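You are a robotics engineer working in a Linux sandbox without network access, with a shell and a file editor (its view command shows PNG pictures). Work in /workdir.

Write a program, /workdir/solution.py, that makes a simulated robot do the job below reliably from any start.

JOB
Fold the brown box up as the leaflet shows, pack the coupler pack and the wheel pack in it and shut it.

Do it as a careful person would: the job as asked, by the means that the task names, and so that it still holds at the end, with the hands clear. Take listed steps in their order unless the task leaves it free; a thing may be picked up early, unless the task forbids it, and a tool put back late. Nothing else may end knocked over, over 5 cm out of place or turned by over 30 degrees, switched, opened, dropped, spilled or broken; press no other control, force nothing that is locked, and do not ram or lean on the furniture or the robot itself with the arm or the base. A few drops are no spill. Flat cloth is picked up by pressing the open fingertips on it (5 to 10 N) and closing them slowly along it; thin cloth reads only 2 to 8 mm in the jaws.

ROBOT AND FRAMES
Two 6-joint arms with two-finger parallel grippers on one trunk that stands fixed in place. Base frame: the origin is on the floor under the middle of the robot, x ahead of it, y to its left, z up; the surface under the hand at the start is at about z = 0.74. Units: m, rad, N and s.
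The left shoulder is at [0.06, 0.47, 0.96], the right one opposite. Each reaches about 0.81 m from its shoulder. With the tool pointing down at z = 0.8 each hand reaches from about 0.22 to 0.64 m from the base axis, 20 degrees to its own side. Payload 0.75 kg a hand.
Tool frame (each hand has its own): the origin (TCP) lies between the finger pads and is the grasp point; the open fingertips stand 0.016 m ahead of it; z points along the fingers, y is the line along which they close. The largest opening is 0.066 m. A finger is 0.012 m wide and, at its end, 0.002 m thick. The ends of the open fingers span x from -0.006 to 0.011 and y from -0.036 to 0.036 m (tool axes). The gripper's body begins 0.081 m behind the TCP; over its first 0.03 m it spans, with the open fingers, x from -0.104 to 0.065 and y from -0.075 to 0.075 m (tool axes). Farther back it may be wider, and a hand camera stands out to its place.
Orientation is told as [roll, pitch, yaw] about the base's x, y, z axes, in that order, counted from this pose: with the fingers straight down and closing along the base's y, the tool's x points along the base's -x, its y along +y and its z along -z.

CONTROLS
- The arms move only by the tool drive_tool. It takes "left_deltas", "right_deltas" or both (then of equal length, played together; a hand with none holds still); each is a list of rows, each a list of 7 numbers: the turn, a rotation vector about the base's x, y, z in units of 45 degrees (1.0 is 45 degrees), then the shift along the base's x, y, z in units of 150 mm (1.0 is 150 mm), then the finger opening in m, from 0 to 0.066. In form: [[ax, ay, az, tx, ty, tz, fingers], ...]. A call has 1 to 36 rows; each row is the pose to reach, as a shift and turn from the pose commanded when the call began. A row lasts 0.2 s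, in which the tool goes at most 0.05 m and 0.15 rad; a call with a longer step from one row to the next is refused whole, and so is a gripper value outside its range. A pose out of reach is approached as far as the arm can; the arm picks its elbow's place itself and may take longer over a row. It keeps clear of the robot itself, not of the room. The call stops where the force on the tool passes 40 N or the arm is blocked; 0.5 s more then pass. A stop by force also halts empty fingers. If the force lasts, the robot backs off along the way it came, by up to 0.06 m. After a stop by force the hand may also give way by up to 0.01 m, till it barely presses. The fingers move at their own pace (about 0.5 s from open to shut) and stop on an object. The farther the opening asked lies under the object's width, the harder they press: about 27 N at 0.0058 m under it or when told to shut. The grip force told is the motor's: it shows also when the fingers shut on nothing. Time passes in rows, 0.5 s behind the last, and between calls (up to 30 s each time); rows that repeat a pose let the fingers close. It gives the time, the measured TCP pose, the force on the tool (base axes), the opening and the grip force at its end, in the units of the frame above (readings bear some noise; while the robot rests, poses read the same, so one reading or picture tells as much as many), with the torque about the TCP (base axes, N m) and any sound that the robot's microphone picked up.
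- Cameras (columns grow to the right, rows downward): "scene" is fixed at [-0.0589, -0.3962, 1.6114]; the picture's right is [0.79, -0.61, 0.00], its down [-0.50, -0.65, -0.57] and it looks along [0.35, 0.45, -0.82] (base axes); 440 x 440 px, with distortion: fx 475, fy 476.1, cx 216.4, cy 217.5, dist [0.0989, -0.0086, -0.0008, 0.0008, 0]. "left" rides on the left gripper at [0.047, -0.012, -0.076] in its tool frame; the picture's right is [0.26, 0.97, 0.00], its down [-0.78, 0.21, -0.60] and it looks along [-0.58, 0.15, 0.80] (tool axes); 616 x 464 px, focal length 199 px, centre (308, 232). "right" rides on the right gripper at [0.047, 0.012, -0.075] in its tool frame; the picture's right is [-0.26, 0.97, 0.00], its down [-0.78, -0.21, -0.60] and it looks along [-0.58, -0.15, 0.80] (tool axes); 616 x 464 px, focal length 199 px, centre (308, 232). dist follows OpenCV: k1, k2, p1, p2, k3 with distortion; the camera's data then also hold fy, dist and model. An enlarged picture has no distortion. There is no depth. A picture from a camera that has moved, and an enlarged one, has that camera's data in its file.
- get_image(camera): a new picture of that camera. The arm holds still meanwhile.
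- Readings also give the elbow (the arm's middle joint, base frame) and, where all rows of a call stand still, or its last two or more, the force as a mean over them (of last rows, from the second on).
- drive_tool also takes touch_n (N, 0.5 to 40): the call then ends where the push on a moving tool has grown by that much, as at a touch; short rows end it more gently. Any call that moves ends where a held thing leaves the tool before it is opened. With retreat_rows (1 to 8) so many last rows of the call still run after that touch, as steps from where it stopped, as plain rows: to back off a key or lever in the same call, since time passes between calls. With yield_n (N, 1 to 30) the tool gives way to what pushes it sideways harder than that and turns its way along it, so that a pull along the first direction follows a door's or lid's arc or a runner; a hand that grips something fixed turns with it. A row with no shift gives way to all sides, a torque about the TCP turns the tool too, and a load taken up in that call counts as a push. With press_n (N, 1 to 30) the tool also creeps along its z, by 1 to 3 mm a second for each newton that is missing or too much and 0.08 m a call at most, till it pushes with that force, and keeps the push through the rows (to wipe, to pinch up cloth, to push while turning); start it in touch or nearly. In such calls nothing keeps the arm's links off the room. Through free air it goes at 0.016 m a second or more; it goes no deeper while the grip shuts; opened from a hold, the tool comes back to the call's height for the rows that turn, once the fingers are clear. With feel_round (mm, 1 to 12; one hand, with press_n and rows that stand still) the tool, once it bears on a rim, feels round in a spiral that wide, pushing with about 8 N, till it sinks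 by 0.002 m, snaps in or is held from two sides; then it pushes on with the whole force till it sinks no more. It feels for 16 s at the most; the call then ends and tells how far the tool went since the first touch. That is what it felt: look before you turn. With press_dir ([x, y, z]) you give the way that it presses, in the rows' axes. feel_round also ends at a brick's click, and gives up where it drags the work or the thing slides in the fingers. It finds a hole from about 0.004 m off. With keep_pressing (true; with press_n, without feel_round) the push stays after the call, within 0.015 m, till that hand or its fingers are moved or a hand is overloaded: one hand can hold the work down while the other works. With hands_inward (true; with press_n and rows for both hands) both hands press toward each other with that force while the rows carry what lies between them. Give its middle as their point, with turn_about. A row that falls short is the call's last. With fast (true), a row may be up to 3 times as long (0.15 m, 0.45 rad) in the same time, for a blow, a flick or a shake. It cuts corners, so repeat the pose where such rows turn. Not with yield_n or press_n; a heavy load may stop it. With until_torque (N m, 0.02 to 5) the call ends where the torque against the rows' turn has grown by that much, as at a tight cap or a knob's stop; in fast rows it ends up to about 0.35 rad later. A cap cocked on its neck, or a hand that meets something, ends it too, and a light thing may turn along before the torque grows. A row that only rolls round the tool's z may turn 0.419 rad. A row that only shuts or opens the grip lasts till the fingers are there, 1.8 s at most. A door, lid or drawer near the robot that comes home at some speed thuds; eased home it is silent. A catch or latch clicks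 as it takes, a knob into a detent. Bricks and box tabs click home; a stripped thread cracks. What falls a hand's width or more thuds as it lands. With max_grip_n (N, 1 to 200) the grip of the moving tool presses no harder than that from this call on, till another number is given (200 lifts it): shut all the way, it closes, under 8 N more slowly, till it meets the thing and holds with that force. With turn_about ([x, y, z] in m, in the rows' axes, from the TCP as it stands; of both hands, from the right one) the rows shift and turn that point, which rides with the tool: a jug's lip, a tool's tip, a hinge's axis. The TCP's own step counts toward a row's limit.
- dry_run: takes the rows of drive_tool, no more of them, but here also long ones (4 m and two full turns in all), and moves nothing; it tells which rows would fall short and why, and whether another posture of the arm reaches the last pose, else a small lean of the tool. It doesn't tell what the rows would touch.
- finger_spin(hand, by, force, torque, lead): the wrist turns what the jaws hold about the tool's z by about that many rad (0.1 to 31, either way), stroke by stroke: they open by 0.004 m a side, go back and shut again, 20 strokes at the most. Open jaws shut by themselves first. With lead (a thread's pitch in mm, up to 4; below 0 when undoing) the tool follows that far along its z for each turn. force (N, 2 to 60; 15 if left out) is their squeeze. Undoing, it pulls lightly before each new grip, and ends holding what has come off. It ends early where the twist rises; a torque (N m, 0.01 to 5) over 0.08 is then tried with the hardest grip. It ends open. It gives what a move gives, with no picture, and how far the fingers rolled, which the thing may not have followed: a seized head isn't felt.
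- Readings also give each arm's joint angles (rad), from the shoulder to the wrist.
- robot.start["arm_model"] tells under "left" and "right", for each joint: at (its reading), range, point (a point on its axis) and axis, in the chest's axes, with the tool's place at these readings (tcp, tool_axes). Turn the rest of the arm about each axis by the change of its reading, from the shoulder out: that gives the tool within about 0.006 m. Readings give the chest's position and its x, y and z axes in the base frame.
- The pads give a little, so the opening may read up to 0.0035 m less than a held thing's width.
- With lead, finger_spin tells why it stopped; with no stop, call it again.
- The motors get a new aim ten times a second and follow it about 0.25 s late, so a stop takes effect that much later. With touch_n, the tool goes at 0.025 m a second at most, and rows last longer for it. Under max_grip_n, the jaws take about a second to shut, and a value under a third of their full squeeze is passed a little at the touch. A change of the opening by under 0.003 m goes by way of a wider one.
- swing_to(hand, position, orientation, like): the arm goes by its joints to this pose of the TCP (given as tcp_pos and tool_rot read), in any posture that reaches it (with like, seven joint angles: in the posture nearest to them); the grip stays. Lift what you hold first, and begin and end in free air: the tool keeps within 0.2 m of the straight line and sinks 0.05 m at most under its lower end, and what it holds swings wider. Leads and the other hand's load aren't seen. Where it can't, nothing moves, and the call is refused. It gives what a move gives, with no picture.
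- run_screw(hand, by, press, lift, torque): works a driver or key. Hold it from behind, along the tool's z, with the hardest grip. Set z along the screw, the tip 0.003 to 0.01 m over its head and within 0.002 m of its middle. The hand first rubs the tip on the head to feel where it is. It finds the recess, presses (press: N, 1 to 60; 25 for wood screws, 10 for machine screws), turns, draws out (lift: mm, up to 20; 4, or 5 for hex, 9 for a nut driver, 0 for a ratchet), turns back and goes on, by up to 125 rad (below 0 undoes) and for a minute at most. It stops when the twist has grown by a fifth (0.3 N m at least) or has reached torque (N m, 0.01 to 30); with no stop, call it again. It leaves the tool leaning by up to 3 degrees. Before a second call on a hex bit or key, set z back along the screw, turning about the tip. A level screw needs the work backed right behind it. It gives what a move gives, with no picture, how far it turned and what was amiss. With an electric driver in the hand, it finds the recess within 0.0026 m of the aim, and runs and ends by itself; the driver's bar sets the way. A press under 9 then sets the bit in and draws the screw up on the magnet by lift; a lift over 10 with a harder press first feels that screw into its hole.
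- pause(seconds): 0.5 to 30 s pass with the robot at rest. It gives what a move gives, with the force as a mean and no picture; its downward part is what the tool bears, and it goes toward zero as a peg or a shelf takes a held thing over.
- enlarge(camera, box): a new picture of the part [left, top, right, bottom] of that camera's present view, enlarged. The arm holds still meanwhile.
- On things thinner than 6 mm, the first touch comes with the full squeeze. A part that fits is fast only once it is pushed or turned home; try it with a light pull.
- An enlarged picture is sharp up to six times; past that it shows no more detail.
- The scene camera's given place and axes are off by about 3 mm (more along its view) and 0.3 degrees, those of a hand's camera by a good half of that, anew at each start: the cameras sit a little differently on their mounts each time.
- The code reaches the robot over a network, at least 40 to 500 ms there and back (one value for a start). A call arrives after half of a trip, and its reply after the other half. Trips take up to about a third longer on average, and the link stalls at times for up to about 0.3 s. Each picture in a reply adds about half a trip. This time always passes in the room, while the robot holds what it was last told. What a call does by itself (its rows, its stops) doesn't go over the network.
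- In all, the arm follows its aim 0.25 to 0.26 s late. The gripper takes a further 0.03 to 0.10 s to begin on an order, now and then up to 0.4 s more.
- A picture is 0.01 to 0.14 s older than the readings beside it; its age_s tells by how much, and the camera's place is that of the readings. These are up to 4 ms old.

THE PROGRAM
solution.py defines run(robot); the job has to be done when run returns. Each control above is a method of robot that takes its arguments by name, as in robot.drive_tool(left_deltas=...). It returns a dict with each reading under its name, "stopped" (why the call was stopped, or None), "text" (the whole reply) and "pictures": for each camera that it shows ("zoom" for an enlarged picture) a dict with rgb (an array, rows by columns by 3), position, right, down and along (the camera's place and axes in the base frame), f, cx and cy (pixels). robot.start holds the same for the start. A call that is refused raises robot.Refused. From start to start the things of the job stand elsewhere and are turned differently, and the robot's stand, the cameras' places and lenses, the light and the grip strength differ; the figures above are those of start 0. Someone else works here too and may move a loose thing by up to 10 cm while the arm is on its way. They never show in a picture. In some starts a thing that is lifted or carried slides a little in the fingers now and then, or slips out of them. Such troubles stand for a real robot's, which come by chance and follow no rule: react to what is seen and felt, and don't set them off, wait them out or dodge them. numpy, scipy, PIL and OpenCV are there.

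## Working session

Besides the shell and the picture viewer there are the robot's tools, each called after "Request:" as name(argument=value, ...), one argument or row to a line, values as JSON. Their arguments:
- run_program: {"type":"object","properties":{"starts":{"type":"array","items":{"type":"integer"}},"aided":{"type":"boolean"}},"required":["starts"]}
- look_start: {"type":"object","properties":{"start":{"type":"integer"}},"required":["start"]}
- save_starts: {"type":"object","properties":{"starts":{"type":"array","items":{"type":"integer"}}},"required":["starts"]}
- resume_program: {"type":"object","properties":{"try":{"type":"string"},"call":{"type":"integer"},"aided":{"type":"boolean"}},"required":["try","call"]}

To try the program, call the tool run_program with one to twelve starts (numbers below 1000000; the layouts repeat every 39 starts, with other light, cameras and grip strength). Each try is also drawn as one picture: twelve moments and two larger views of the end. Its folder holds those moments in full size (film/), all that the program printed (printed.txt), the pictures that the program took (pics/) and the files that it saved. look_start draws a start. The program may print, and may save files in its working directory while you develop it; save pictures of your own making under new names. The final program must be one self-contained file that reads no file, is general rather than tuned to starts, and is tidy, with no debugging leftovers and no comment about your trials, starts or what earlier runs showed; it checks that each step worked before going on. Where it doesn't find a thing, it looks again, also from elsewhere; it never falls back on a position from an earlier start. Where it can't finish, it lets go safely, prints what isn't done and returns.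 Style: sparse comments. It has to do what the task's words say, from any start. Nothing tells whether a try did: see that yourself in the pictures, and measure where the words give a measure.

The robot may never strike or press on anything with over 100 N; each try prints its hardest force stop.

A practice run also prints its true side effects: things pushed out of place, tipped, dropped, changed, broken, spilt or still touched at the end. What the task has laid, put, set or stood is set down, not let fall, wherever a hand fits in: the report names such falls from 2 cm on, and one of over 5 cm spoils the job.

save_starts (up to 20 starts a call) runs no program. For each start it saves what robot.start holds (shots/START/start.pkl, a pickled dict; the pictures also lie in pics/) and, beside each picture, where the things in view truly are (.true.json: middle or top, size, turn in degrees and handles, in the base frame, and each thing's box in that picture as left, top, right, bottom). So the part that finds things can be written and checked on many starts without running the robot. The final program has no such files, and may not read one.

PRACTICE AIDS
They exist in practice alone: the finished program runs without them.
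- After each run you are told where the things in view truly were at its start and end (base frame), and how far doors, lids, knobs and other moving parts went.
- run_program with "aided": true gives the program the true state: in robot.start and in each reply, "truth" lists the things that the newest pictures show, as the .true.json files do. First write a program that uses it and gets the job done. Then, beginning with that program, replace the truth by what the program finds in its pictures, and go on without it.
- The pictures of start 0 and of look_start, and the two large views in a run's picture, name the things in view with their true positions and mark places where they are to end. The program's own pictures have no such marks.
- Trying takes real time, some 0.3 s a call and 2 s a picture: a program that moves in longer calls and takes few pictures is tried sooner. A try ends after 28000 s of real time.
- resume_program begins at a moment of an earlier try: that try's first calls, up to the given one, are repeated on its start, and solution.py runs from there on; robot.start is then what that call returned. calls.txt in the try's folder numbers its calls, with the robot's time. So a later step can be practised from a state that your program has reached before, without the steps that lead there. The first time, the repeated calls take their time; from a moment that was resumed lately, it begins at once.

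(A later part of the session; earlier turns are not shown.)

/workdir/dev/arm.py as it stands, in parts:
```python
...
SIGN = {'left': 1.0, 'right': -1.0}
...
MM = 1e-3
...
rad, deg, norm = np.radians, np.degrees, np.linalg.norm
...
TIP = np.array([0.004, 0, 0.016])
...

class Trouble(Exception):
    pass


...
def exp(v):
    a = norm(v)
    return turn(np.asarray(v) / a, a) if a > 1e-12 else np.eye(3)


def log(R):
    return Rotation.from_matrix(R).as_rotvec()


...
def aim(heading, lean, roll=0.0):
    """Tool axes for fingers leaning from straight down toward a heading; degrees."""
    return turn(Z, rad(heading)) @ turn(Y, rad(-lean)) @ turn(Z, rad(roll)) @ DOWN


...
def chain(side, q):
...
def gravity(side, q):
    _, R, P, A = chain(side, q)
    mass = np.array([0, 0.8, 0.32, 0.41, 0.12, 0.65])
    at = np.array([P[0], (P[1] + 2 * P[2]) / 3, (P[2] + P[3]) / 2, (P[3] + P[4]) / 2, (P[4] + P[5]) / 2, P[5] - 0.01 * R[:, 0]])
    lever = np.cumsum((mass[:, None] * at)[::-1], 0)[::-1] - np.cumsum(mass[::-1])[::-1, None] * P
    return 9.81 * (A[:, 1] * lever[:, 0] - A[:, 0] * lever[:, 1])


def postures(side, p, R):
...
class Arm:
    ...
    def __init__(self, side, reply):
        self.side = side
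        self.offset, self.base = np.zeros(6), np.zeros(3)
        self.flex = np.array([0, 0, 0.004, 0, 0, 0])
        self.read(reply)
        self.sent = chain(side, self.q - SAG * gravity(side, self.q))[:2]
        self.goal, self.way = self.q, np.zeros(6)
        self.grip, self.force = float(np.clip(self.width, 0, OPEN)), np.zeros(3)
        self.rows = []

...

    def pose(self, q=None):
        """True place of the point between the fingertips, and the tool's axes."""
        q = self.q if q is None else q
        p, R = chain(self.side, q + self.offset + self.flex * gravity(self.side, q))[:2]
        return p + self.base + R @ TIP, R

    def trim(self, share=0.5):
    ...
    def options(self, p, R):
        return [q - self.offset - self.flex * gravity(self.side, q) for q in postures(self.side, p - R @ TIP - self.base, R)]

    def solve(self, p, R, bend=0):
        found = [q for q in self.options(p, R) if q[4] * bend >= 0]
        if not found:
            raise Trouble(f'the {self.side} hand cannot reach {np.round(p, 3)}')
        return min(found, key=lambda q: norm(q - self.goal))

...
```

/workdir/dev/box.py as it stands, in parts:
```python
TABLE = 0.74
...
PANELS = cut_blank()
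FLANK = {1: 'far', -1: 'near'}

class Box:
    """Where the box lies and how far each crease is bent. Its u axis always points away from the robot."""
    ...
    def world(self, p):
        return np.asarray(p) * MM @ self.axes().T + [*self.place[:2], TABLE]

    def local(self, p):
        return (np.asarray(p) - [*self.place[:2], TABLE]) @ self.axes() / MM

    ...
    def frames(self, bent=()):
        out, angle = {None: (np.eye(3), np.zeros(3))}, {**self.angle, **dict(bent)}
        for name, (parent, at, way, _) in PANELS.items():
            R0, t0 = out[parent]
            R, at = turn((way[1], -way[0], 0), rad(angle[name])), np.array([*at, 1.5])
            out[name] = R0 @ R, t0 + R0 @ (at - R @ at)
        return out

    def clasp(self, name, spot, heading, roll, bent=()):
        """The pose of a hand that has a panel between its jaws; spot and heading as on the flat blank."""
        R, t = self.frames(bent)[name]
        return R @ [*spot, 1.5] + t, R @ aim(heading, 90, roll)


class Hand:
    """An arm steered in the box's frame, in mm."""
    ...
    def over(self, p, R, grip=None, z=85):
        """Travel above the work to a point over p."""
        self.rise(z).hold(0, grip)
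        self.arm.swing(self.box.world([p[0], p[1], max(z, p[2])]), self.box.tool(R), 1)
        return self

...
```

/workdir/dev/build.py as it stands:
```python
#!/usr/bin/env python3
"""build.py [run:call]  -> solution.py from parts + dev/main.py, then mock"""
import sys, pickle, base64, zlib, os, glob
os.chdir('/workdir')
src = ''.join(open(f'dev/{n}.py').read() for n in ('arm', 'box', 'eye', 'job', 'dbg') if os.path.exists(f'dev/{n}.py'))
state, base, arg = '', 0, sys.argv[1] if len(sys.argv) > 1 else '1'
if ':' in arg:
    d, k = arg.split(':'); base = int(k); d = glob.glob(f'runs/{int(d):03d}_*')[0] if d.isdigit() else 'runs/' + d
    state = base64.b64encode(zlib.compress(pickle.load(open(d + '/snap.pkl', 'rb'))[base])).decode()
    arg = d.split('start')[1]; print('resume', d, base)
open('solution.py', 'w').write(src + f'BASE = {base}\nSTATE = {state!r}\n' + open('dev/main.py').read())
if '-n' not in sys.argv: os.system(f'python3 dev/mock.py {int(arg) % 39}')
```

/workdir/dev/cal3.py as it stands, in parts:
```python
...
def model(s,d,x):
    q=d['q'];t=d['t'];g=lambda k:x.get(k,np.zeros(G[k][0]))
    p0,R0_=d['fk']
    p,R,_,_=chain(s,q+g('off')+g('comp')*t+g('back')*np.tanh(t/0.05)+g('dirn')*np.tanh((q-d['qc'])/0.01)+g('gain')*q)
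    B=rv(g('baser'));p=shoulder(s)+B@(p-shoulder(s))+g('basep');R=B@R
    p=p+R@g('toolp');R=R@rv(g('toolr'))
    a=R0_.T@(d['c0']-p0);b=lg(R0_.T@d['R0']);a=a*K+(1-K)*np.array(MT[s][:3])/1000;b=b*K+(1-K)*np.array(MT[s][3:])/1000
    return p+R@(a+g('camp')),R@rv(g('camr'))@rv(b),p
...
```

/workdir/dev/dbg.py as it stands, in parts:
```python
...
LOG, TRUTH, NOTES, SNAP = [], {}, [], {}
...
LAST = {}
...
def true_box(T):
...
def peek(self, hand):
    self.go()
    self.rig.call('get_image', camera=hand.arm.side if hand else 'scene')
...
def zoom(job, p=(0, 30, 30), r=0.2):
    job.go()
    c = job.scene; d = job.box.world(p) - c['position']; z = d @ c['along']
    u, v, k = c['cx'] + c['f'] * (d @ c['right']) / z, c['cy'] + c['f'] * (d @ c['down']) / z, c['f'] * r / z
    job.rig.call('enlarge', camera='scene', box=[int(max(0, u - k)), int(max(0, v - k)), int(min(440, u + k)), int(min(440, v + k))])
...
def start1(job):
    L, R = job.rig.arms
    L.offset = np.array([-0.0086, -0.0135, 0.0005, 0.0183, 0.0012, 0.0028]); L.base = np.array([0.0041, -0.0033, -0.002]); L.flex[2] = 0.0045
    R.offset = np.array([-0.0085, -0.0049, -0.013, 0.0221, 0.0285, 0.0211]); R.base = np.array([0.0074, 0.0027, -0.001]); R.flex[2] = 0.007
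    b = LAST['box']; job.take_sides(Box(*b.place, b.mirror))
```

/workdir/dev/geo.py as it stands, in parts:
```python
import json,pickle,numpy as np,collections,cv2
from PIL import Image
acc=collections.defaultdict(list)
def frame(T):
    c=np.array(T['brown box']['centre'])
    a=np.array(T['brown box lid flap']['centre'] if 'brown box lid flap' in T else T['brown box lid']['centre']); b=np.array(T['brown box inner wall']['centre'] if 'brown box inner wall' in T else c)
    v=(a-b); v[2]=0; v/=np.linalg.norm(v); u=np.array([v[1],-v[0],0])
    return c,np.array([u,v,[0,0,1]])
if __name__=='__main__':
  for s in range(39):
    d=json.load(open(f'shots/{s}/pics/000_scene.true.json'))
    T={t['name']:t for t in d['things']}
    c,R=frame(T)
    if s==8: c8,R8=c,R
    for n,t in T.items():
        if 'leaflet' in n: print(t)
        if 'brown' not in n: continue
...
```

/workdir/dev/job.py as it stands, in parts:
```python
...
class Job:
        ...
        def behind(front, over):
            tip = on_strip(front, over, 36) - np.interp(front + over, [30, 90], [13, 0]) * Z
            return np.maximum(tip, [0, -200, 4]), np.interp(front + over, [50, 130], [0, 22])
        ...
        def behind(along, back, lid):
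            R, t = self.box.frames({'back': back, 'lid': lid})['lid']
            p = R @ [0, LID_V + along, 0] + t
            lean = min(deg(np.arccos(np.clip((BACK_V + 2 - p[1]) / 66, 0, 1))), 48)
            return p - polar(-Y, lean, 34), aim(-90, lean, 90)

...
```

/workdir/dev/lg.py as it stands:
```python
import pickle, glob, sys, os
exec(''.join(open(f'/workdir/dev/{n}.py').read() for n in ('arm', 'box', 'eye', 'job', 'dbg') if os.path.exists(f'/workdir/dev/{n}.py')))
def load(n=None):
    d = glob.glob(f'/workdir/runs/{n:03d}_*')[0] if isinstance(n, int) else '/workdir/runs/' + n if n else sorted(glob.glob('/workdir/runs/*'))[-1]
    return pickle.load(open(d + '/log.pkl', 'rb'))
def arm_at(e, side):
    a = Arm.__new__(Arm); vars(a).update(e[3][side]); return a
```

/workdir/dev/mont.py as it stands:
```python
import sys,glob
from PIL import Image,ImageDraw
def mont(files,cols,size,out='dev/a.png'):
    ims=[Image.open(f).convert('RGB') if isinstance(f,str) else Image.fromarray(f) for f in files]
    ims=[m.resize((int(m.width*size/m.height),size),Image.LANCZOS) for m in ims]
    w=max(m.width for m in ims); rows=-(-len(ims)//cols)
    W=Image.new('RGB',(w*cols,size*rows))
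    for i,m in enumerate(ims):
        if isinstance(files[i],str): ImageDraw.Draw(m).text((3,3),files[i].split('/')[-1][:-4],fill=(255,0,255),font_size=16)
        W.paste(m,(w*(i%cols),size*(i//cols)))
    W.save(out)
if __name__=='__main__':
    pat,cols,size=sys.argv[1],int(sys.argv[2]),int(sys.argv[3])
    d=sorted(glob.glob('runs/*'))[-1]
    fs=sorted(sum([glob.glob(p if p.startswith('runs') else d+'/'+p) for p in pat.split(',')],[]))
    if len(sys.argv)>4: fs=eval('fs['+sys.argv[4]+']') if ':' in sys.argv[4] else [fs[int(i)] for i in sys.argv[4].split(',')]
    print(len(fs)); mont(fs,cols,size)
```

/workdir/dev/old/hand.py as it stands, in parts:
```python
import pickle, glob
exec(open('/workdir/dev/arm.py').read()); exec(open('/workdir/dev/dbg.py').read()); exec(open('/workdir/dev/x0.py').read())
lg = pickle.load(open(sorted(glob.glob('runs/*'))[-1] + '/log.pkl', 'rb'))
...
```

View /workdir/dev/a.png

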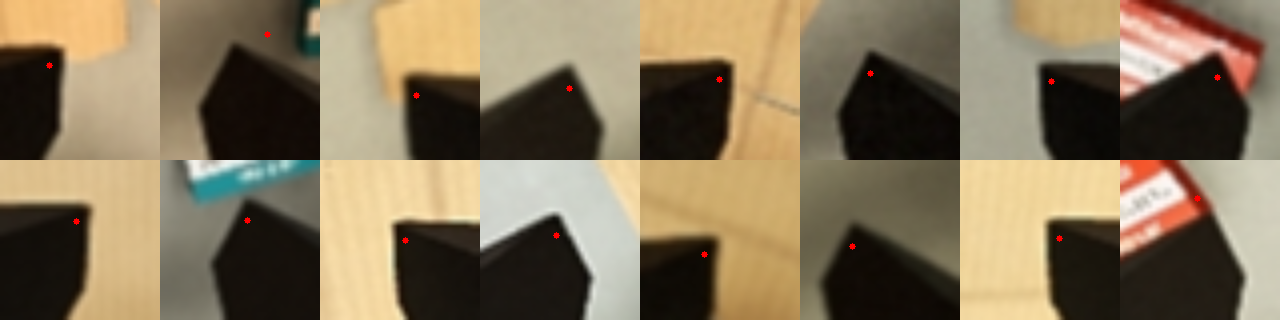

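```bash
cd /workdir; cat > dev/eye.py <<'E'


def sample_blank():
    """Points along all panel edges with their directions, and a map of the flat blank with one panel number per mm."""
    rim, label = [], np.full((520, 320), -1, np.int16)
    for k, (_, _, _, outline) in enumerate(PANELS.values()):
        outline = np.array(outline, float)
        cv2.fillPoly(label, [np.int32(np.round(outline + LABEL_ORIGIN))], k)
        sense = np.sign(cv2.contourArea(np.float32(outline), True))
        for a, b in zip(outline, np.roll(outline, -1, 0)):
            n = int(norm(b - a) / 6)
            rim += [(k, *(a + (b - a) * (i + 0.5) / n), 1.5, *(sense * (b - a) / norm(b - a)), 0) for i in range(n) if n > 1]
    rim = np.array(rim)
    return rim[:, 0].astype(int), rim[:, 1:4], rim[:, 4:], label


def carried_by(name):
    return [NAMES.index(name)] + [k for child in NAMES if PANELS[child][0] == name for k in carried_by(child)]


NAMES, LABEL_ORIGIN = list(PANELS), np.array([160, 200])
RIM_PANEL, RIM_POINT, RIM_ALONG, LABEL = sample_blank()
CELL = 0.005
GROUND = np.dstack([*np.meshgrid(np.arange(0.05, 0.85, CELL), np.arange(-0.7, 0.7, CELL)), np.full((280, 160), TABLE)])
PLAY = np.array([0.6e-3] * 3 + [3e-3] * 3)
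FINGERTIPS = {'left': [((243, 172), (0.85, -0.53), (8.4, -33.3, 12)), ((378, 208), (-0.55, -0.83), (7.8, 32.6, 12))],
              'right': [((373, 172), (-0.85, -0.53), (7.5, 34.0, 12)), ((238, 208), (0.55, -0.83), (6.7, -33.0, 12))]}


def unit(v):
    return v / norm(v, axis=-1, keepdims=True)


def dot(a, b):
    return np.sum(a * b, -1)


def read(image, pixels):
    pixels = np.float32(pixels)
    return cv2.remap(image, pixels.reshape(len(pixels), -1, 2), None, cv2.INTER_LINEAR).reshape(pixels.shape[:-1] + image.shape[2:])


class View:
    """A picture, the place of its camera, and a map that is 1 on card, -1 on the table and 0 where it is too dark to tell."""

    def __init__(self, picture, arm=None):
        self.rgb, self.f, self.centre = picture['rgb'], picture['f'], np.array([picture['cx'], picture['cy']]) - 0.5
        if 'dist' in picture:
            lens, ideal = [np.array([[self.f, 0, self.centre[0]], [0, f, self.centre[1]], [0, 0, 1]]) for f in (picture['fy'], self.f)]
            self.rgb = cv2.undistort(self.rgb, lens, np.array(picture['dist'], float), None, ideal)
        self.given = np.array(picture['position']), exp(log(np.c_[picture['right'], picture['down'], picture['along']]))
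        self.arm, self.play = arm, np.zeros(6)
        if arm:
            self.q = arm.q
            p, R = chain(arm.side, arm.q)[:2]
            self.given = R.T @ (self.given[0] - p), R.T @ self.given[1]
        self.seat()
        r, g, b = cv2.split(cv2.GaussianBlur(np.float32(self.rgb), (0, 0), 0.8) + 1)
        self.light = np.maximum(r, g)
        grey = (g > 70) & (g < 245) & (r < 1.35 * b)
        self.cast = np.median(r[grey] / b[grey]) if grey.any() else 1.0
        self.brown = r - 1.22 * self.cast * b
        self.card = np.clip((self.brown - 6) / 10, 0, 1) * (g > 0.42 * r) - np.clip(-self.brown / 10, 0, 1) * np.clip(g / 25 - 2, 0, 1)

    def seat(self):
        eye, axes = self.given
        if self.arm:
            p, R = self.arm.pose(self.q)
            eye, axes = p + R @ (eye + self.arm.mount - TIP), R @ exp(self.arm.model[SQUINT]) @ axes
        self.eye, self.axes = eye + self.play[:3], exp(self.play[3:]) @ axes

    def lever(self):
        """How the camera shifts and turns with each number of the arm's model."""
        _, R, P, A = chain(self.arm.side, self.q)
        joints = np.c_[np.cross(A, self.eye - P), A].T
        return np.c_[joints, joints * gravity(self.arm.side, self.q), np.eye(6, 3), np.eye(6, 3, -3) @ R]

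    def project(self, points):
        d = (points - self.eye) @ self.axes
        return np.where(d[..., 2:] > 0.01, self.f * d[..., :2] / np.maximum(d[..., 2:], 0.01) + self.centre, -999)

    def ray(self, pixel):
        return unit(self.axes @ [*(pixel - self.centre), self.f])

    def shadow(self, points, z=TABLE):
        """Where the lines of sight through these points meet a level plane."""
        return self.eye + (points - self.eye) * (z - self.eye[2]) / np.minimum(points[..., 2:] - self.eye[2], -0.01)


def measure_mount(views):
    """How far a hand's camera sits from its given place, from where it sees the open fingertips."""
    light, H, b = np.max([view.light for view in views], 0), 0, 0
    for at, way, tip in FINGERTIPS[views[0].arm.side]:
        patch = cv2.resize(cv2.getRectSubPix(light, (40, 40), at), None, fx=4, fy=4, interpolation=cv2.INTER_CUBIC)
        dark = (np.argwhere(patch < np.mean(np.percentile(patch, [5, 70])))[:, ::-1] - 79.5) / 4
        pixel = at + dark[dark @ way > np.max(dark @ way) - 7].mean(0)
        for view in views:
            ray = view.given[1] @ view.axes.T @ view.ray(pixel)
            across = np.eye(3) - np.outer(ray, ray)
            H, b = H + across, b + across @ (np.array(tip) * MM - view.given[0])
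    return np.linalg.solve(H, b)


def fill(shape, polygons):
    mask = np.zeros(shape, np.uint8)
    for polygon in polygons:
        cv2.fillConvexPoly(mask, cv2.convexHull(np.int32(np.clip(polygon, -9999, 9999) * 16)), 1, cv2.LINE_8, 4)
    return mask


def search(views, box, yaws, within=9.0):
    """The place on the table at which the box's outline explains the views best, and its score."""
    maps = [read(view.card, view.project(GROUND)) for view in views]
    near, best = norm(GROUND[..., :2] - box.place[:2], axis=-1) < within, (-np.inf, box.place)
    for yaw in yaws:
        slabs, score = box.moved([*box.place[:2], yaw]).slabs(), 0
        for view, seen in zip(views, maps):
            mask = fill((161, 161), [(view.shadow(slab)[:, :2] - box.place[:2]) / CELL + 80 for slab in slabs])
            score += cv2.filter2D(seen, -1, np.float32(2.0 * mask - cv2.dilate(mask, np.ones((11, 11)))), borderType=cv2.BORDER_CONSTANT)
        if score[near].max() > best[0]:
            best = score[near].max(), np.r_[GROUND[near][score[near].argmax(), :2], yaw]
    return best


def outline(view, box):
    """Edge points in sight: panel, place, outward direction across the line of sight, and whether no card lies behind."""
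    R, t = box.placed()
    along, face = np.einsum('nij,nj->ni', R[RIM_PANEL], RIM_ALONG), R[RIM_PANEL, :, 2]
    out = np.cross(along, face) * box.mirror
    points = np.einsum('nij,nj->ni', R[RIM_PANEL], RIM_POINT * MM) + t[RIM_PANEL]
    sight = points - view.eye
    points -= 1.5 * MM * face * np.sign(dot(out, sight) * dot(face, sight))[:, None]
    across = unit(np.cross(along, sight))
    across *= np.sign(dot(across, out))[:, None]
    rays, eye = (points + 4 * MM * across - view.eye) @ R, (view.eye - t)[:, None] @ R
    depth = (1.5 * MM - eye[..., 2]) / np.where(rays[..., 2] == 0, 1e-9, rays[..., 2])
    spot = np.int32(np.clip((eye + depth[..., None] * rays)[..., :2] / MM + LABEL_ORIGIN + 0.5, 0, [319, 519]))
    gap = (np.where(LABEL[spot[..., 1], spot[..., 0]] == np.arange(len(R))[:, None], depth, 99).min(0) - 1) * norm(sight, axis=1)
    keep = gap > 0.008
    return RIM_PANEL[keep], points[keep], across[keep], gap[keep] > 1


def probes(view, points, across):
    """Pixels of edge points, the edges' outward normals in the picture, and pixels per metre along these."""
    pixels = view.project(points)
    normal = unit((across @ view.axes)[:, :2])
    return pixels, normal, np.maximum(dot(view.project(points + 1e-4 * across) - pixels, normal) / 1e-4, 1)


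def gaps(view, box, reach):
    """How far the card's edges against the table lie outside the expected ones; nan where there is none within reach."""
    panel, points, across, free = outline(view, box)
    pixels, normal, scale = probes(view, points, across)
    steps = np.arange(-int(reach * 1600) - 8, int(reach * 1600) + 9) / 2
    lines = pixels[:, None] + normal[:, None] * steps[:, None]
    card, brown = read(view.card, lines), read(view.brown, lines)
    fall = brown[:, 5:-7] - brown[:, 7:-5]
    peak = (fall >= np.roll(fall, 1, 1)) & (fall > np.roll(fall, -1, 1)) & (card[:, :-12] > 0.3) & (card[:, 12:] < -0.3)
    peak[:, [0, -1]] = False
    k = np.argmax(peak * fall * np.exp(-(steps[6:-6] / steps[-1]) ** 2), 1)
    a, b, c = [fall[np.arange(len(k)), k + i] for i in (-1, 0, 1)]
    gap = np.where(peak.any(1), steps[k + 6] + 0.25 * (c - a) / np.maximum(2 * b - a - c, 1e-6), np.nan) / scale
    middle = len(steps) // 2
    keep = free & (peak.any(1) | (abs(card[:, middle - 6] * card[:, middle + 6]) > 0.5))
    return panel[keep], points[keep], across[keep], gap[keep]


def fit(views, box, names=(), reaches=(14, 9, 6, 4, 3, 3), arms=()):
    """Adjust the box's place, the named creases and the given arms' models to the edges; tells the share that agrees."""
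    spread = np.r_[0.02, 0.02, 0.1, [0.2] * len(names), np.tile(SPREAD, len(arms))]
    n, first = len(spread), 3 + len(names)
    for reach in np.array(reaches) * MM:
        H, b, parts, agree = np.diag(spread ** -2.0), np.zeros(n), [], []
        b[first:] = np.ravel([(NOMINAL - arm.model) / SPREAD ** 2 for arm in arms])
        R, t = box.placed()
        for view in views:
            panel, points, across, gap = gaps(view, box, reach)
            J = np.zeros((len(gap), n + 6))
            J[:, :2], J[:, 2] = across[:, :2], np.cross(points - box.world(0 * Z), across)[:, 2]
            for column, name in enumerate(names, 3):
                k, (_, at, way, _) = NAMES.index(name), PANELS[name]
                swing = np.cross(R[k] @ [way[1], -way[0], 0] * box.mirror, points - R[k] @ [*at, 1.5] * MM - t[k])
                J[:, column] = np.isin(panel, carried_by(name)) * dot(swing, across)
            J[:, n:] = -np.c_[across, np.cross(points - view.eye, across)]
            if view.arm in arms:
                column = first + len(SPREAD) * arms.index(view.arm)
                J[:, column:column + len(SPREAD)] = J[:, n:] @ view.lever()
            weight = np.nan_to_num(1 / (1 + (3 * gap / reach) ** 2)) / (1.5 * MM + reach / 10) ** 2
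            A, g = J.T @ (J * weight[:, None]), J.T @ (weight * np.nan_to_num(gap))
            part = np.linalg.solve(A[n:, n:] + np.diag(PLAY ** -2.0), np.c_[A[n:, :n], g[n:] - view.play / PLAY ** 2])
            H += A[:n, :n] - A[:n, n:] @ part[:, :n]
            b += g[:n] - A[:n, n:] @ part[:, n]
            parts.append(part)
            agree += list(abs(gap) < 2.5 * MM)
        step = np.linalg.solve(H, b)
        box.place = box.place + step[:3]
        for name, by in zip(names, step[3:]):
            box.angle[name] += deg(by)
        for arm, by in zip(arms, step[first:].reshape(-1, len(SPREAD))):
            arm.model = arm.model + by
        for view, part in zip(views, parts):
            view.play = view.play + part[:, n] - part[:, :n] @ step
            view.seat()
    return sum(agree) / max(len(agree), 60)


def overlap(views, box):
    slabs = box.slabs()
    return sum(float(np.vdot(fill(view.card.shape, [view.project(slab) for slab in slabs]), view.card)) for view in views)
E
python3 - <<'E'
s=open('dev/arm.py').read()
s=s.replace('''        self.offset, self.base = np.zeros(6), np.zeros(3)
        self.flex = np.array([0, 0, 0.004, 0, 0, 0])
''','''        self.model, self.mount = NOMINAL, np.zeros(3)
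''')
s=s.replace('''        p, R = chain(self.side, q + self.offset + self.flex * gravity(self.side, q))[:2]
        return p + self.base + R @ TIP, R
''','''        p, R = chain(self.side, q + self.unread(q))[:2]
        return p + self.model[SHIFT] + R @ TIP, R
''')
s=s.replace('''    def pose(self, q=None):''','''    def unread(self, q):
        return self.model[OFFSET] + self.model[FLEX] * gravity(self.side, q)

    def pose(self, q=None):''')
s=s.replace("[q - self.offset - self.flex * gravity(self.side, q) for q in postures(self.side, p - R @ TIP - self.base, R)]","[q - self.unread(q) for q in postures(self.side, p - R @ TIP - self.model[SHIFT], R)]")
s=s.replace('''

class Trouble''','''
OFFSET, FLEX, SHIFT, SQUINT = slice(0, 6), slice(6, 12), slice(12, 15), slice(15, 18)
NOMINAL = np.eye(18)[8] * 0.004
SPREAD = np.array([15, 15, 15, 30, 25, 20, 1, 1, 2, 6, 5, 1, 5, 5, 2, 3, 3, 3]) * 1e-3


class Trouble''',1)
open('dev/arm.py','w').write(s)
s=open('dev/box.py').read()
s=s.replace('''    def clasp(self''','''    def placed(self):
        R, t = zip(*list(self.frames().values())[1:])
        return self.axes() @ R, self.world(t)

    def slabs(self):
        return [corners @ R.T + t for corners, R, t in zip(CORNERS, *self.placed())]

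    def moved(self, place):
        box = Box(*place, self.mirror)
        box.angle.update(self.angle)
        return box

    def clasp(self''')
s=s.replace('''FLANK = {''','''CORNERS = [np.array([(*p, z) for p in panel[3] for z in (0, 3)]) * MM for panel in PANELS.values()]
FLANK = {''')
open('dev/box.py','w').write(s)
s=open('dev/dbg.py').read()
s=s.replace("L.offset = np.array([-0.0086, -0.0135, 0.0005, 0.0183, 0.0012, 0.0028]); L.base = np.array([0.0041, -0.0033, -0.002]); L.flex[2] = 0.0045","L.model = np.r_[-0.0086, -0.0135, 0.0005, 0.0183, 0.0012, 0.0028, 0, 0, 0.0045, 0, 0, 0, 0.0041, -0.0033, -0.002, 0, 0, 0]")
s=s.replace("R.offset = np.array([-0.0085, -0.0049, -0.013, 0.0221, 0.0285, 0.0211]); R.base = np.array([0.0074, 0.0027, -0.001]); R.flex[2] = 0.007","R.model = np.r_[-0.0085, -0.0049, -0.013, 0.0221, 0.0285, 0.0211, 0, 0, 0.007, 0, 0, 0, 0.0074, 0.0027, -0.001, 0, 0, 0]")
open('dev/dbg.py','w').write(s)
open('dev/lg.py','a').write('''
import json
from mont import mont
def shot(k):
    st = pickle.load(open(f'/workdir/shots/{k}/start.pkl', 'rb'))
    return st, {t['name']: t for f in glob.glob(f'/workdir/shots/{k}/pics/*.true.json') for t in json.load(open(f))['things']}
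def draw(view, box, k=1, crop=False):
    im = cv2.resize(view.rgb, None, fx=k, fy=k, interpolation=cv2.INTER_CUBIC)
    def dots(P, c):
        for p in view.project(P): cv2.circle(im, tuple(np.int32(((p + .5) * k - .5) * 16)), 16, c, -1, cv2.LINE_AA, 4)
    _, P0, _, free = outline(view, box); dots(P0[~free], (0, 255, 255)); dots(P0[free], (128, 128, 255))
    _, P, _, g = gaps(view, box, 0.003); ok = abs(g) < 0.0025; dots(P[ok], (0, 0, 255)); dots(P[~ok], (255, 0, 0))
    if crop:
        p = view.project(P0) * k; a, b = np.int32(np.maximum(p.min(0) - 10, 0)), np.int32(p.max(0) + 10); im = im[a[1]:b[1], a[0]:b[0]]
    return im
''')
E
cat > /tmp/t4.py <<'E'
import sys,time; sys.path.insert(0,'/workdir/dev')
from lg import *
V=[];t0=time.time()
for k in range(39):
    st,T=shot(k);TRUTH.clear();TRUTH.update(T);tb=true_box(T)
    v=View(st['pictures']['scene'])
    o=[(*search([v],Box(0.38,0,0,m),rad(np.arange(-90,90,6))),m) for m in (1,-1)]
    o.sort(key=lambda x:-x[0]);b=Box(*o[0][1],o[0][2]);q=fit([v],b)
    print(k,f'{o[0][0]:.0f} {o[1][0]:.0f}',b.mirror==tb.mirror,((b.place-tb.place)*[1000,1000,57.3]).round(1),f'{q:.2f}',end='\n' if k%3==2 else ' | ')
    if k in (2,16,18,25,26,12,3,37): V+= [draw(v,b),np.uint8(v.card*127+128)]
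print(time.time()-t0);mont(V,8,235)
E
python3 /tmp/t4.py
```

```text
0 5432 5219 True [-4.1 -2.5  0.2] 0.92 | 1 5898 5560 True [-5.4  3.6 -0.1] 0.94 | 2 5567 5033 True [-1.9 -5.  -0.1] 0.92
3 4948 4668 True [-8.2 -1.4  0.2] 0.79 | 4 5543 5206 True [-7.1 -5.2  0.4] 0.89 | 5 6170 5751 True [ 1.3  5.5 -0.1] 0.85
6 5475 5226 True [8.6 2.2 0.2] 0.90 | 7 6176 5710 True [-3.9  0.6 -0.1] 0.95 | 8 6118 5495 True [-0.7  4.5  0.1] 0.96
9 4973 4617 True [ 1.9 -8.2 -0.1] 0.93 | 10 5714 5393 True [ 2.6 -6.  -0.1] 0.82 | 11 4479 4190 True [-4.5  7.   0. ] 0.92
12 5676 5477 True [ 0.8  2.9 -0.3] 0.80 | 13 6353 5684 True [ 0.5 10.   0. ] 0.94 | 14 6200 5669 True [-10.3   4.4  -0.3] 0.95
15 5356 5033 True [ -3.4 -10.    0.3] 0.92 | 16 5496 5115 True [-5.6 -2.1  0.1] 0.95 | 17 5697 5355 True [-0.2 -6.5  0. ] 0.82
18 5949 5463 True [-2.  -3.9  0. ] 0.94 | 19 5613 5202 True [ 1.2 -4.6 -0. ] 0.81 | 20 5535 5202 True [ -7.1 -10.9   0.2] 0.92
21 6110 5482 True [-10.7  -8.9   0.3] 0.93 | 22 5998 5494 True [ -4.7 -10.1   0.1] 0.93 | 23 6178 5622 True [-2.5 -5.5  0.3] 0.96
24 4055 3784 True [ -5.8 -22.2  -0.1] 0.89 | 25 4742 4508 True [ -5.1 -11.8  -0. ] 0.84 | 26 4221 4054 True [-13.2  10.8  -0.4] 0.98
27 5837 5366 True [-3.6 -4.   0.1] 0.87 | 28 5317 4816 True [-3.9 -9.6 -0.1] 0.88 | 29 5820 5435 True [-2.1 -7.7  0.1] 0.90
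30 4624 4476 True [-10.3   5.7  -0.1] 0.53 | 31 4314 4107 True [-22.8  -6.2   0.3] 0.84 | 32 5931 5466 True [-0.8 -5.6 -0.2] 0.96
33 5588 5209 True [-2.4  4.2 -0.3] 0.95 | 34 5353 4946 True [ 0.9  4.9 -0.2] 0.78 | 35 5742 5353 True [-1.  -2.3  0.1] 0.82
36 5833 5523 True [ 1.8  4.3 -0.1] 0.82 | 37 5290 5047 True [-1.7 -5.3 -0.1] 0.92 | 38 4415 4098 True [-5.1  5.  -0.2] 0.90
9.576159000396729
```

View /workdir/dev/a.png

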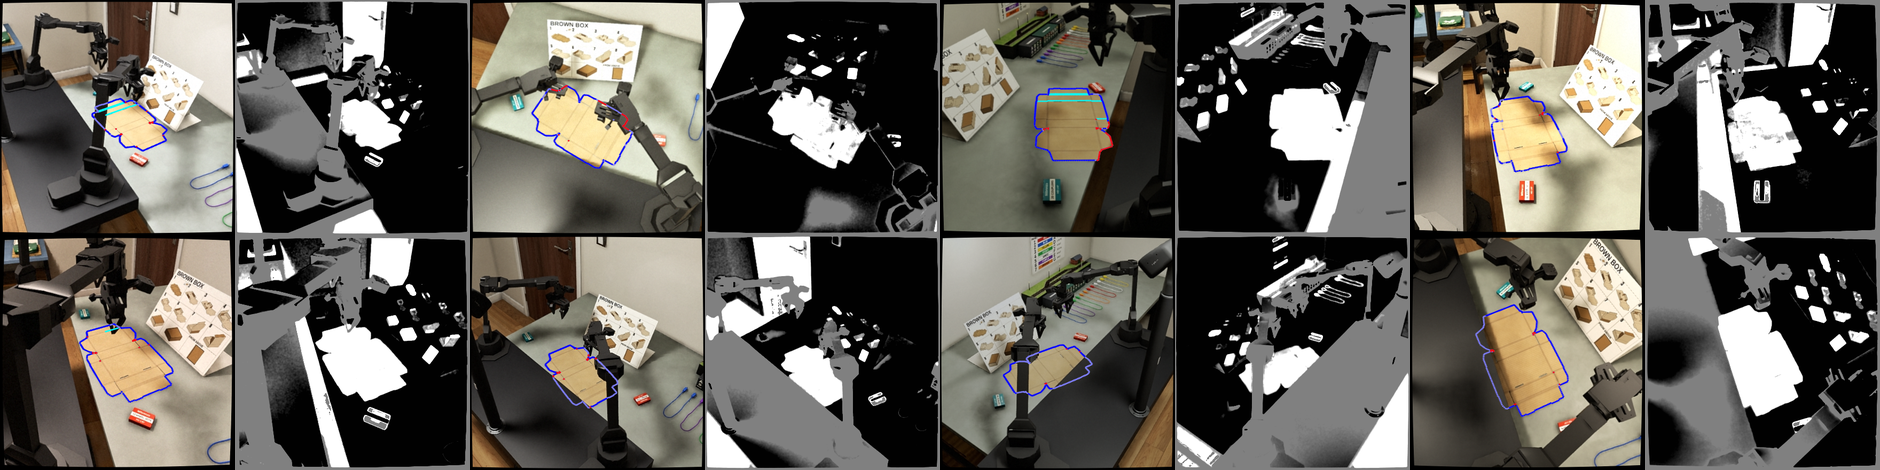

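```bash
cd /workdir; cat > dev/main.py <<'E'
SURVEY = [((0, -140, 230), 0, 0, 0), ((0, -140, 200), 90, 15, 0), ((-20, -120, 170), 165, 0, 0), ((-70, -160, 150), 120, -15, 0),
          ((60, -120, 110), 50, 20, 0), ((-30, -130, 110), 90, 35, -90)]
def main(job):
    rig = job.rig; job.box = tb = LAST['box']
    y = np.clip(tb.world((0, 58, 0))[1], -0.05, 0.05)
    hands = [Hand(arm, Box(0.37, y, 0, -int(SIGN[arm.side]))) for arm in rig.arms]
    for p, *how in SURVEY:
        for h in hands: h.over(p, aim(*how), 66)
        for h in hands: job.peek(h)
    for h, n in zip(hands, ('coupler pack', 'wheel pack')):
        h.over(h.box.local([*TRUTH[n]['centre'][:2], TABLE + 0.11]) - 10 * X, aim(0, 0))
    for h in hands: job.peek(h)
    job.peek(None)
E
for k in 1 7 20 31 2; do dev/build.py $k; done
```

```text
mock ok, 19 s
:1016 leaf55 -4@7/15
mock ok, 24 s

mock ok, 19 s

mock ok, 19 s

mock ok, 18 s
```

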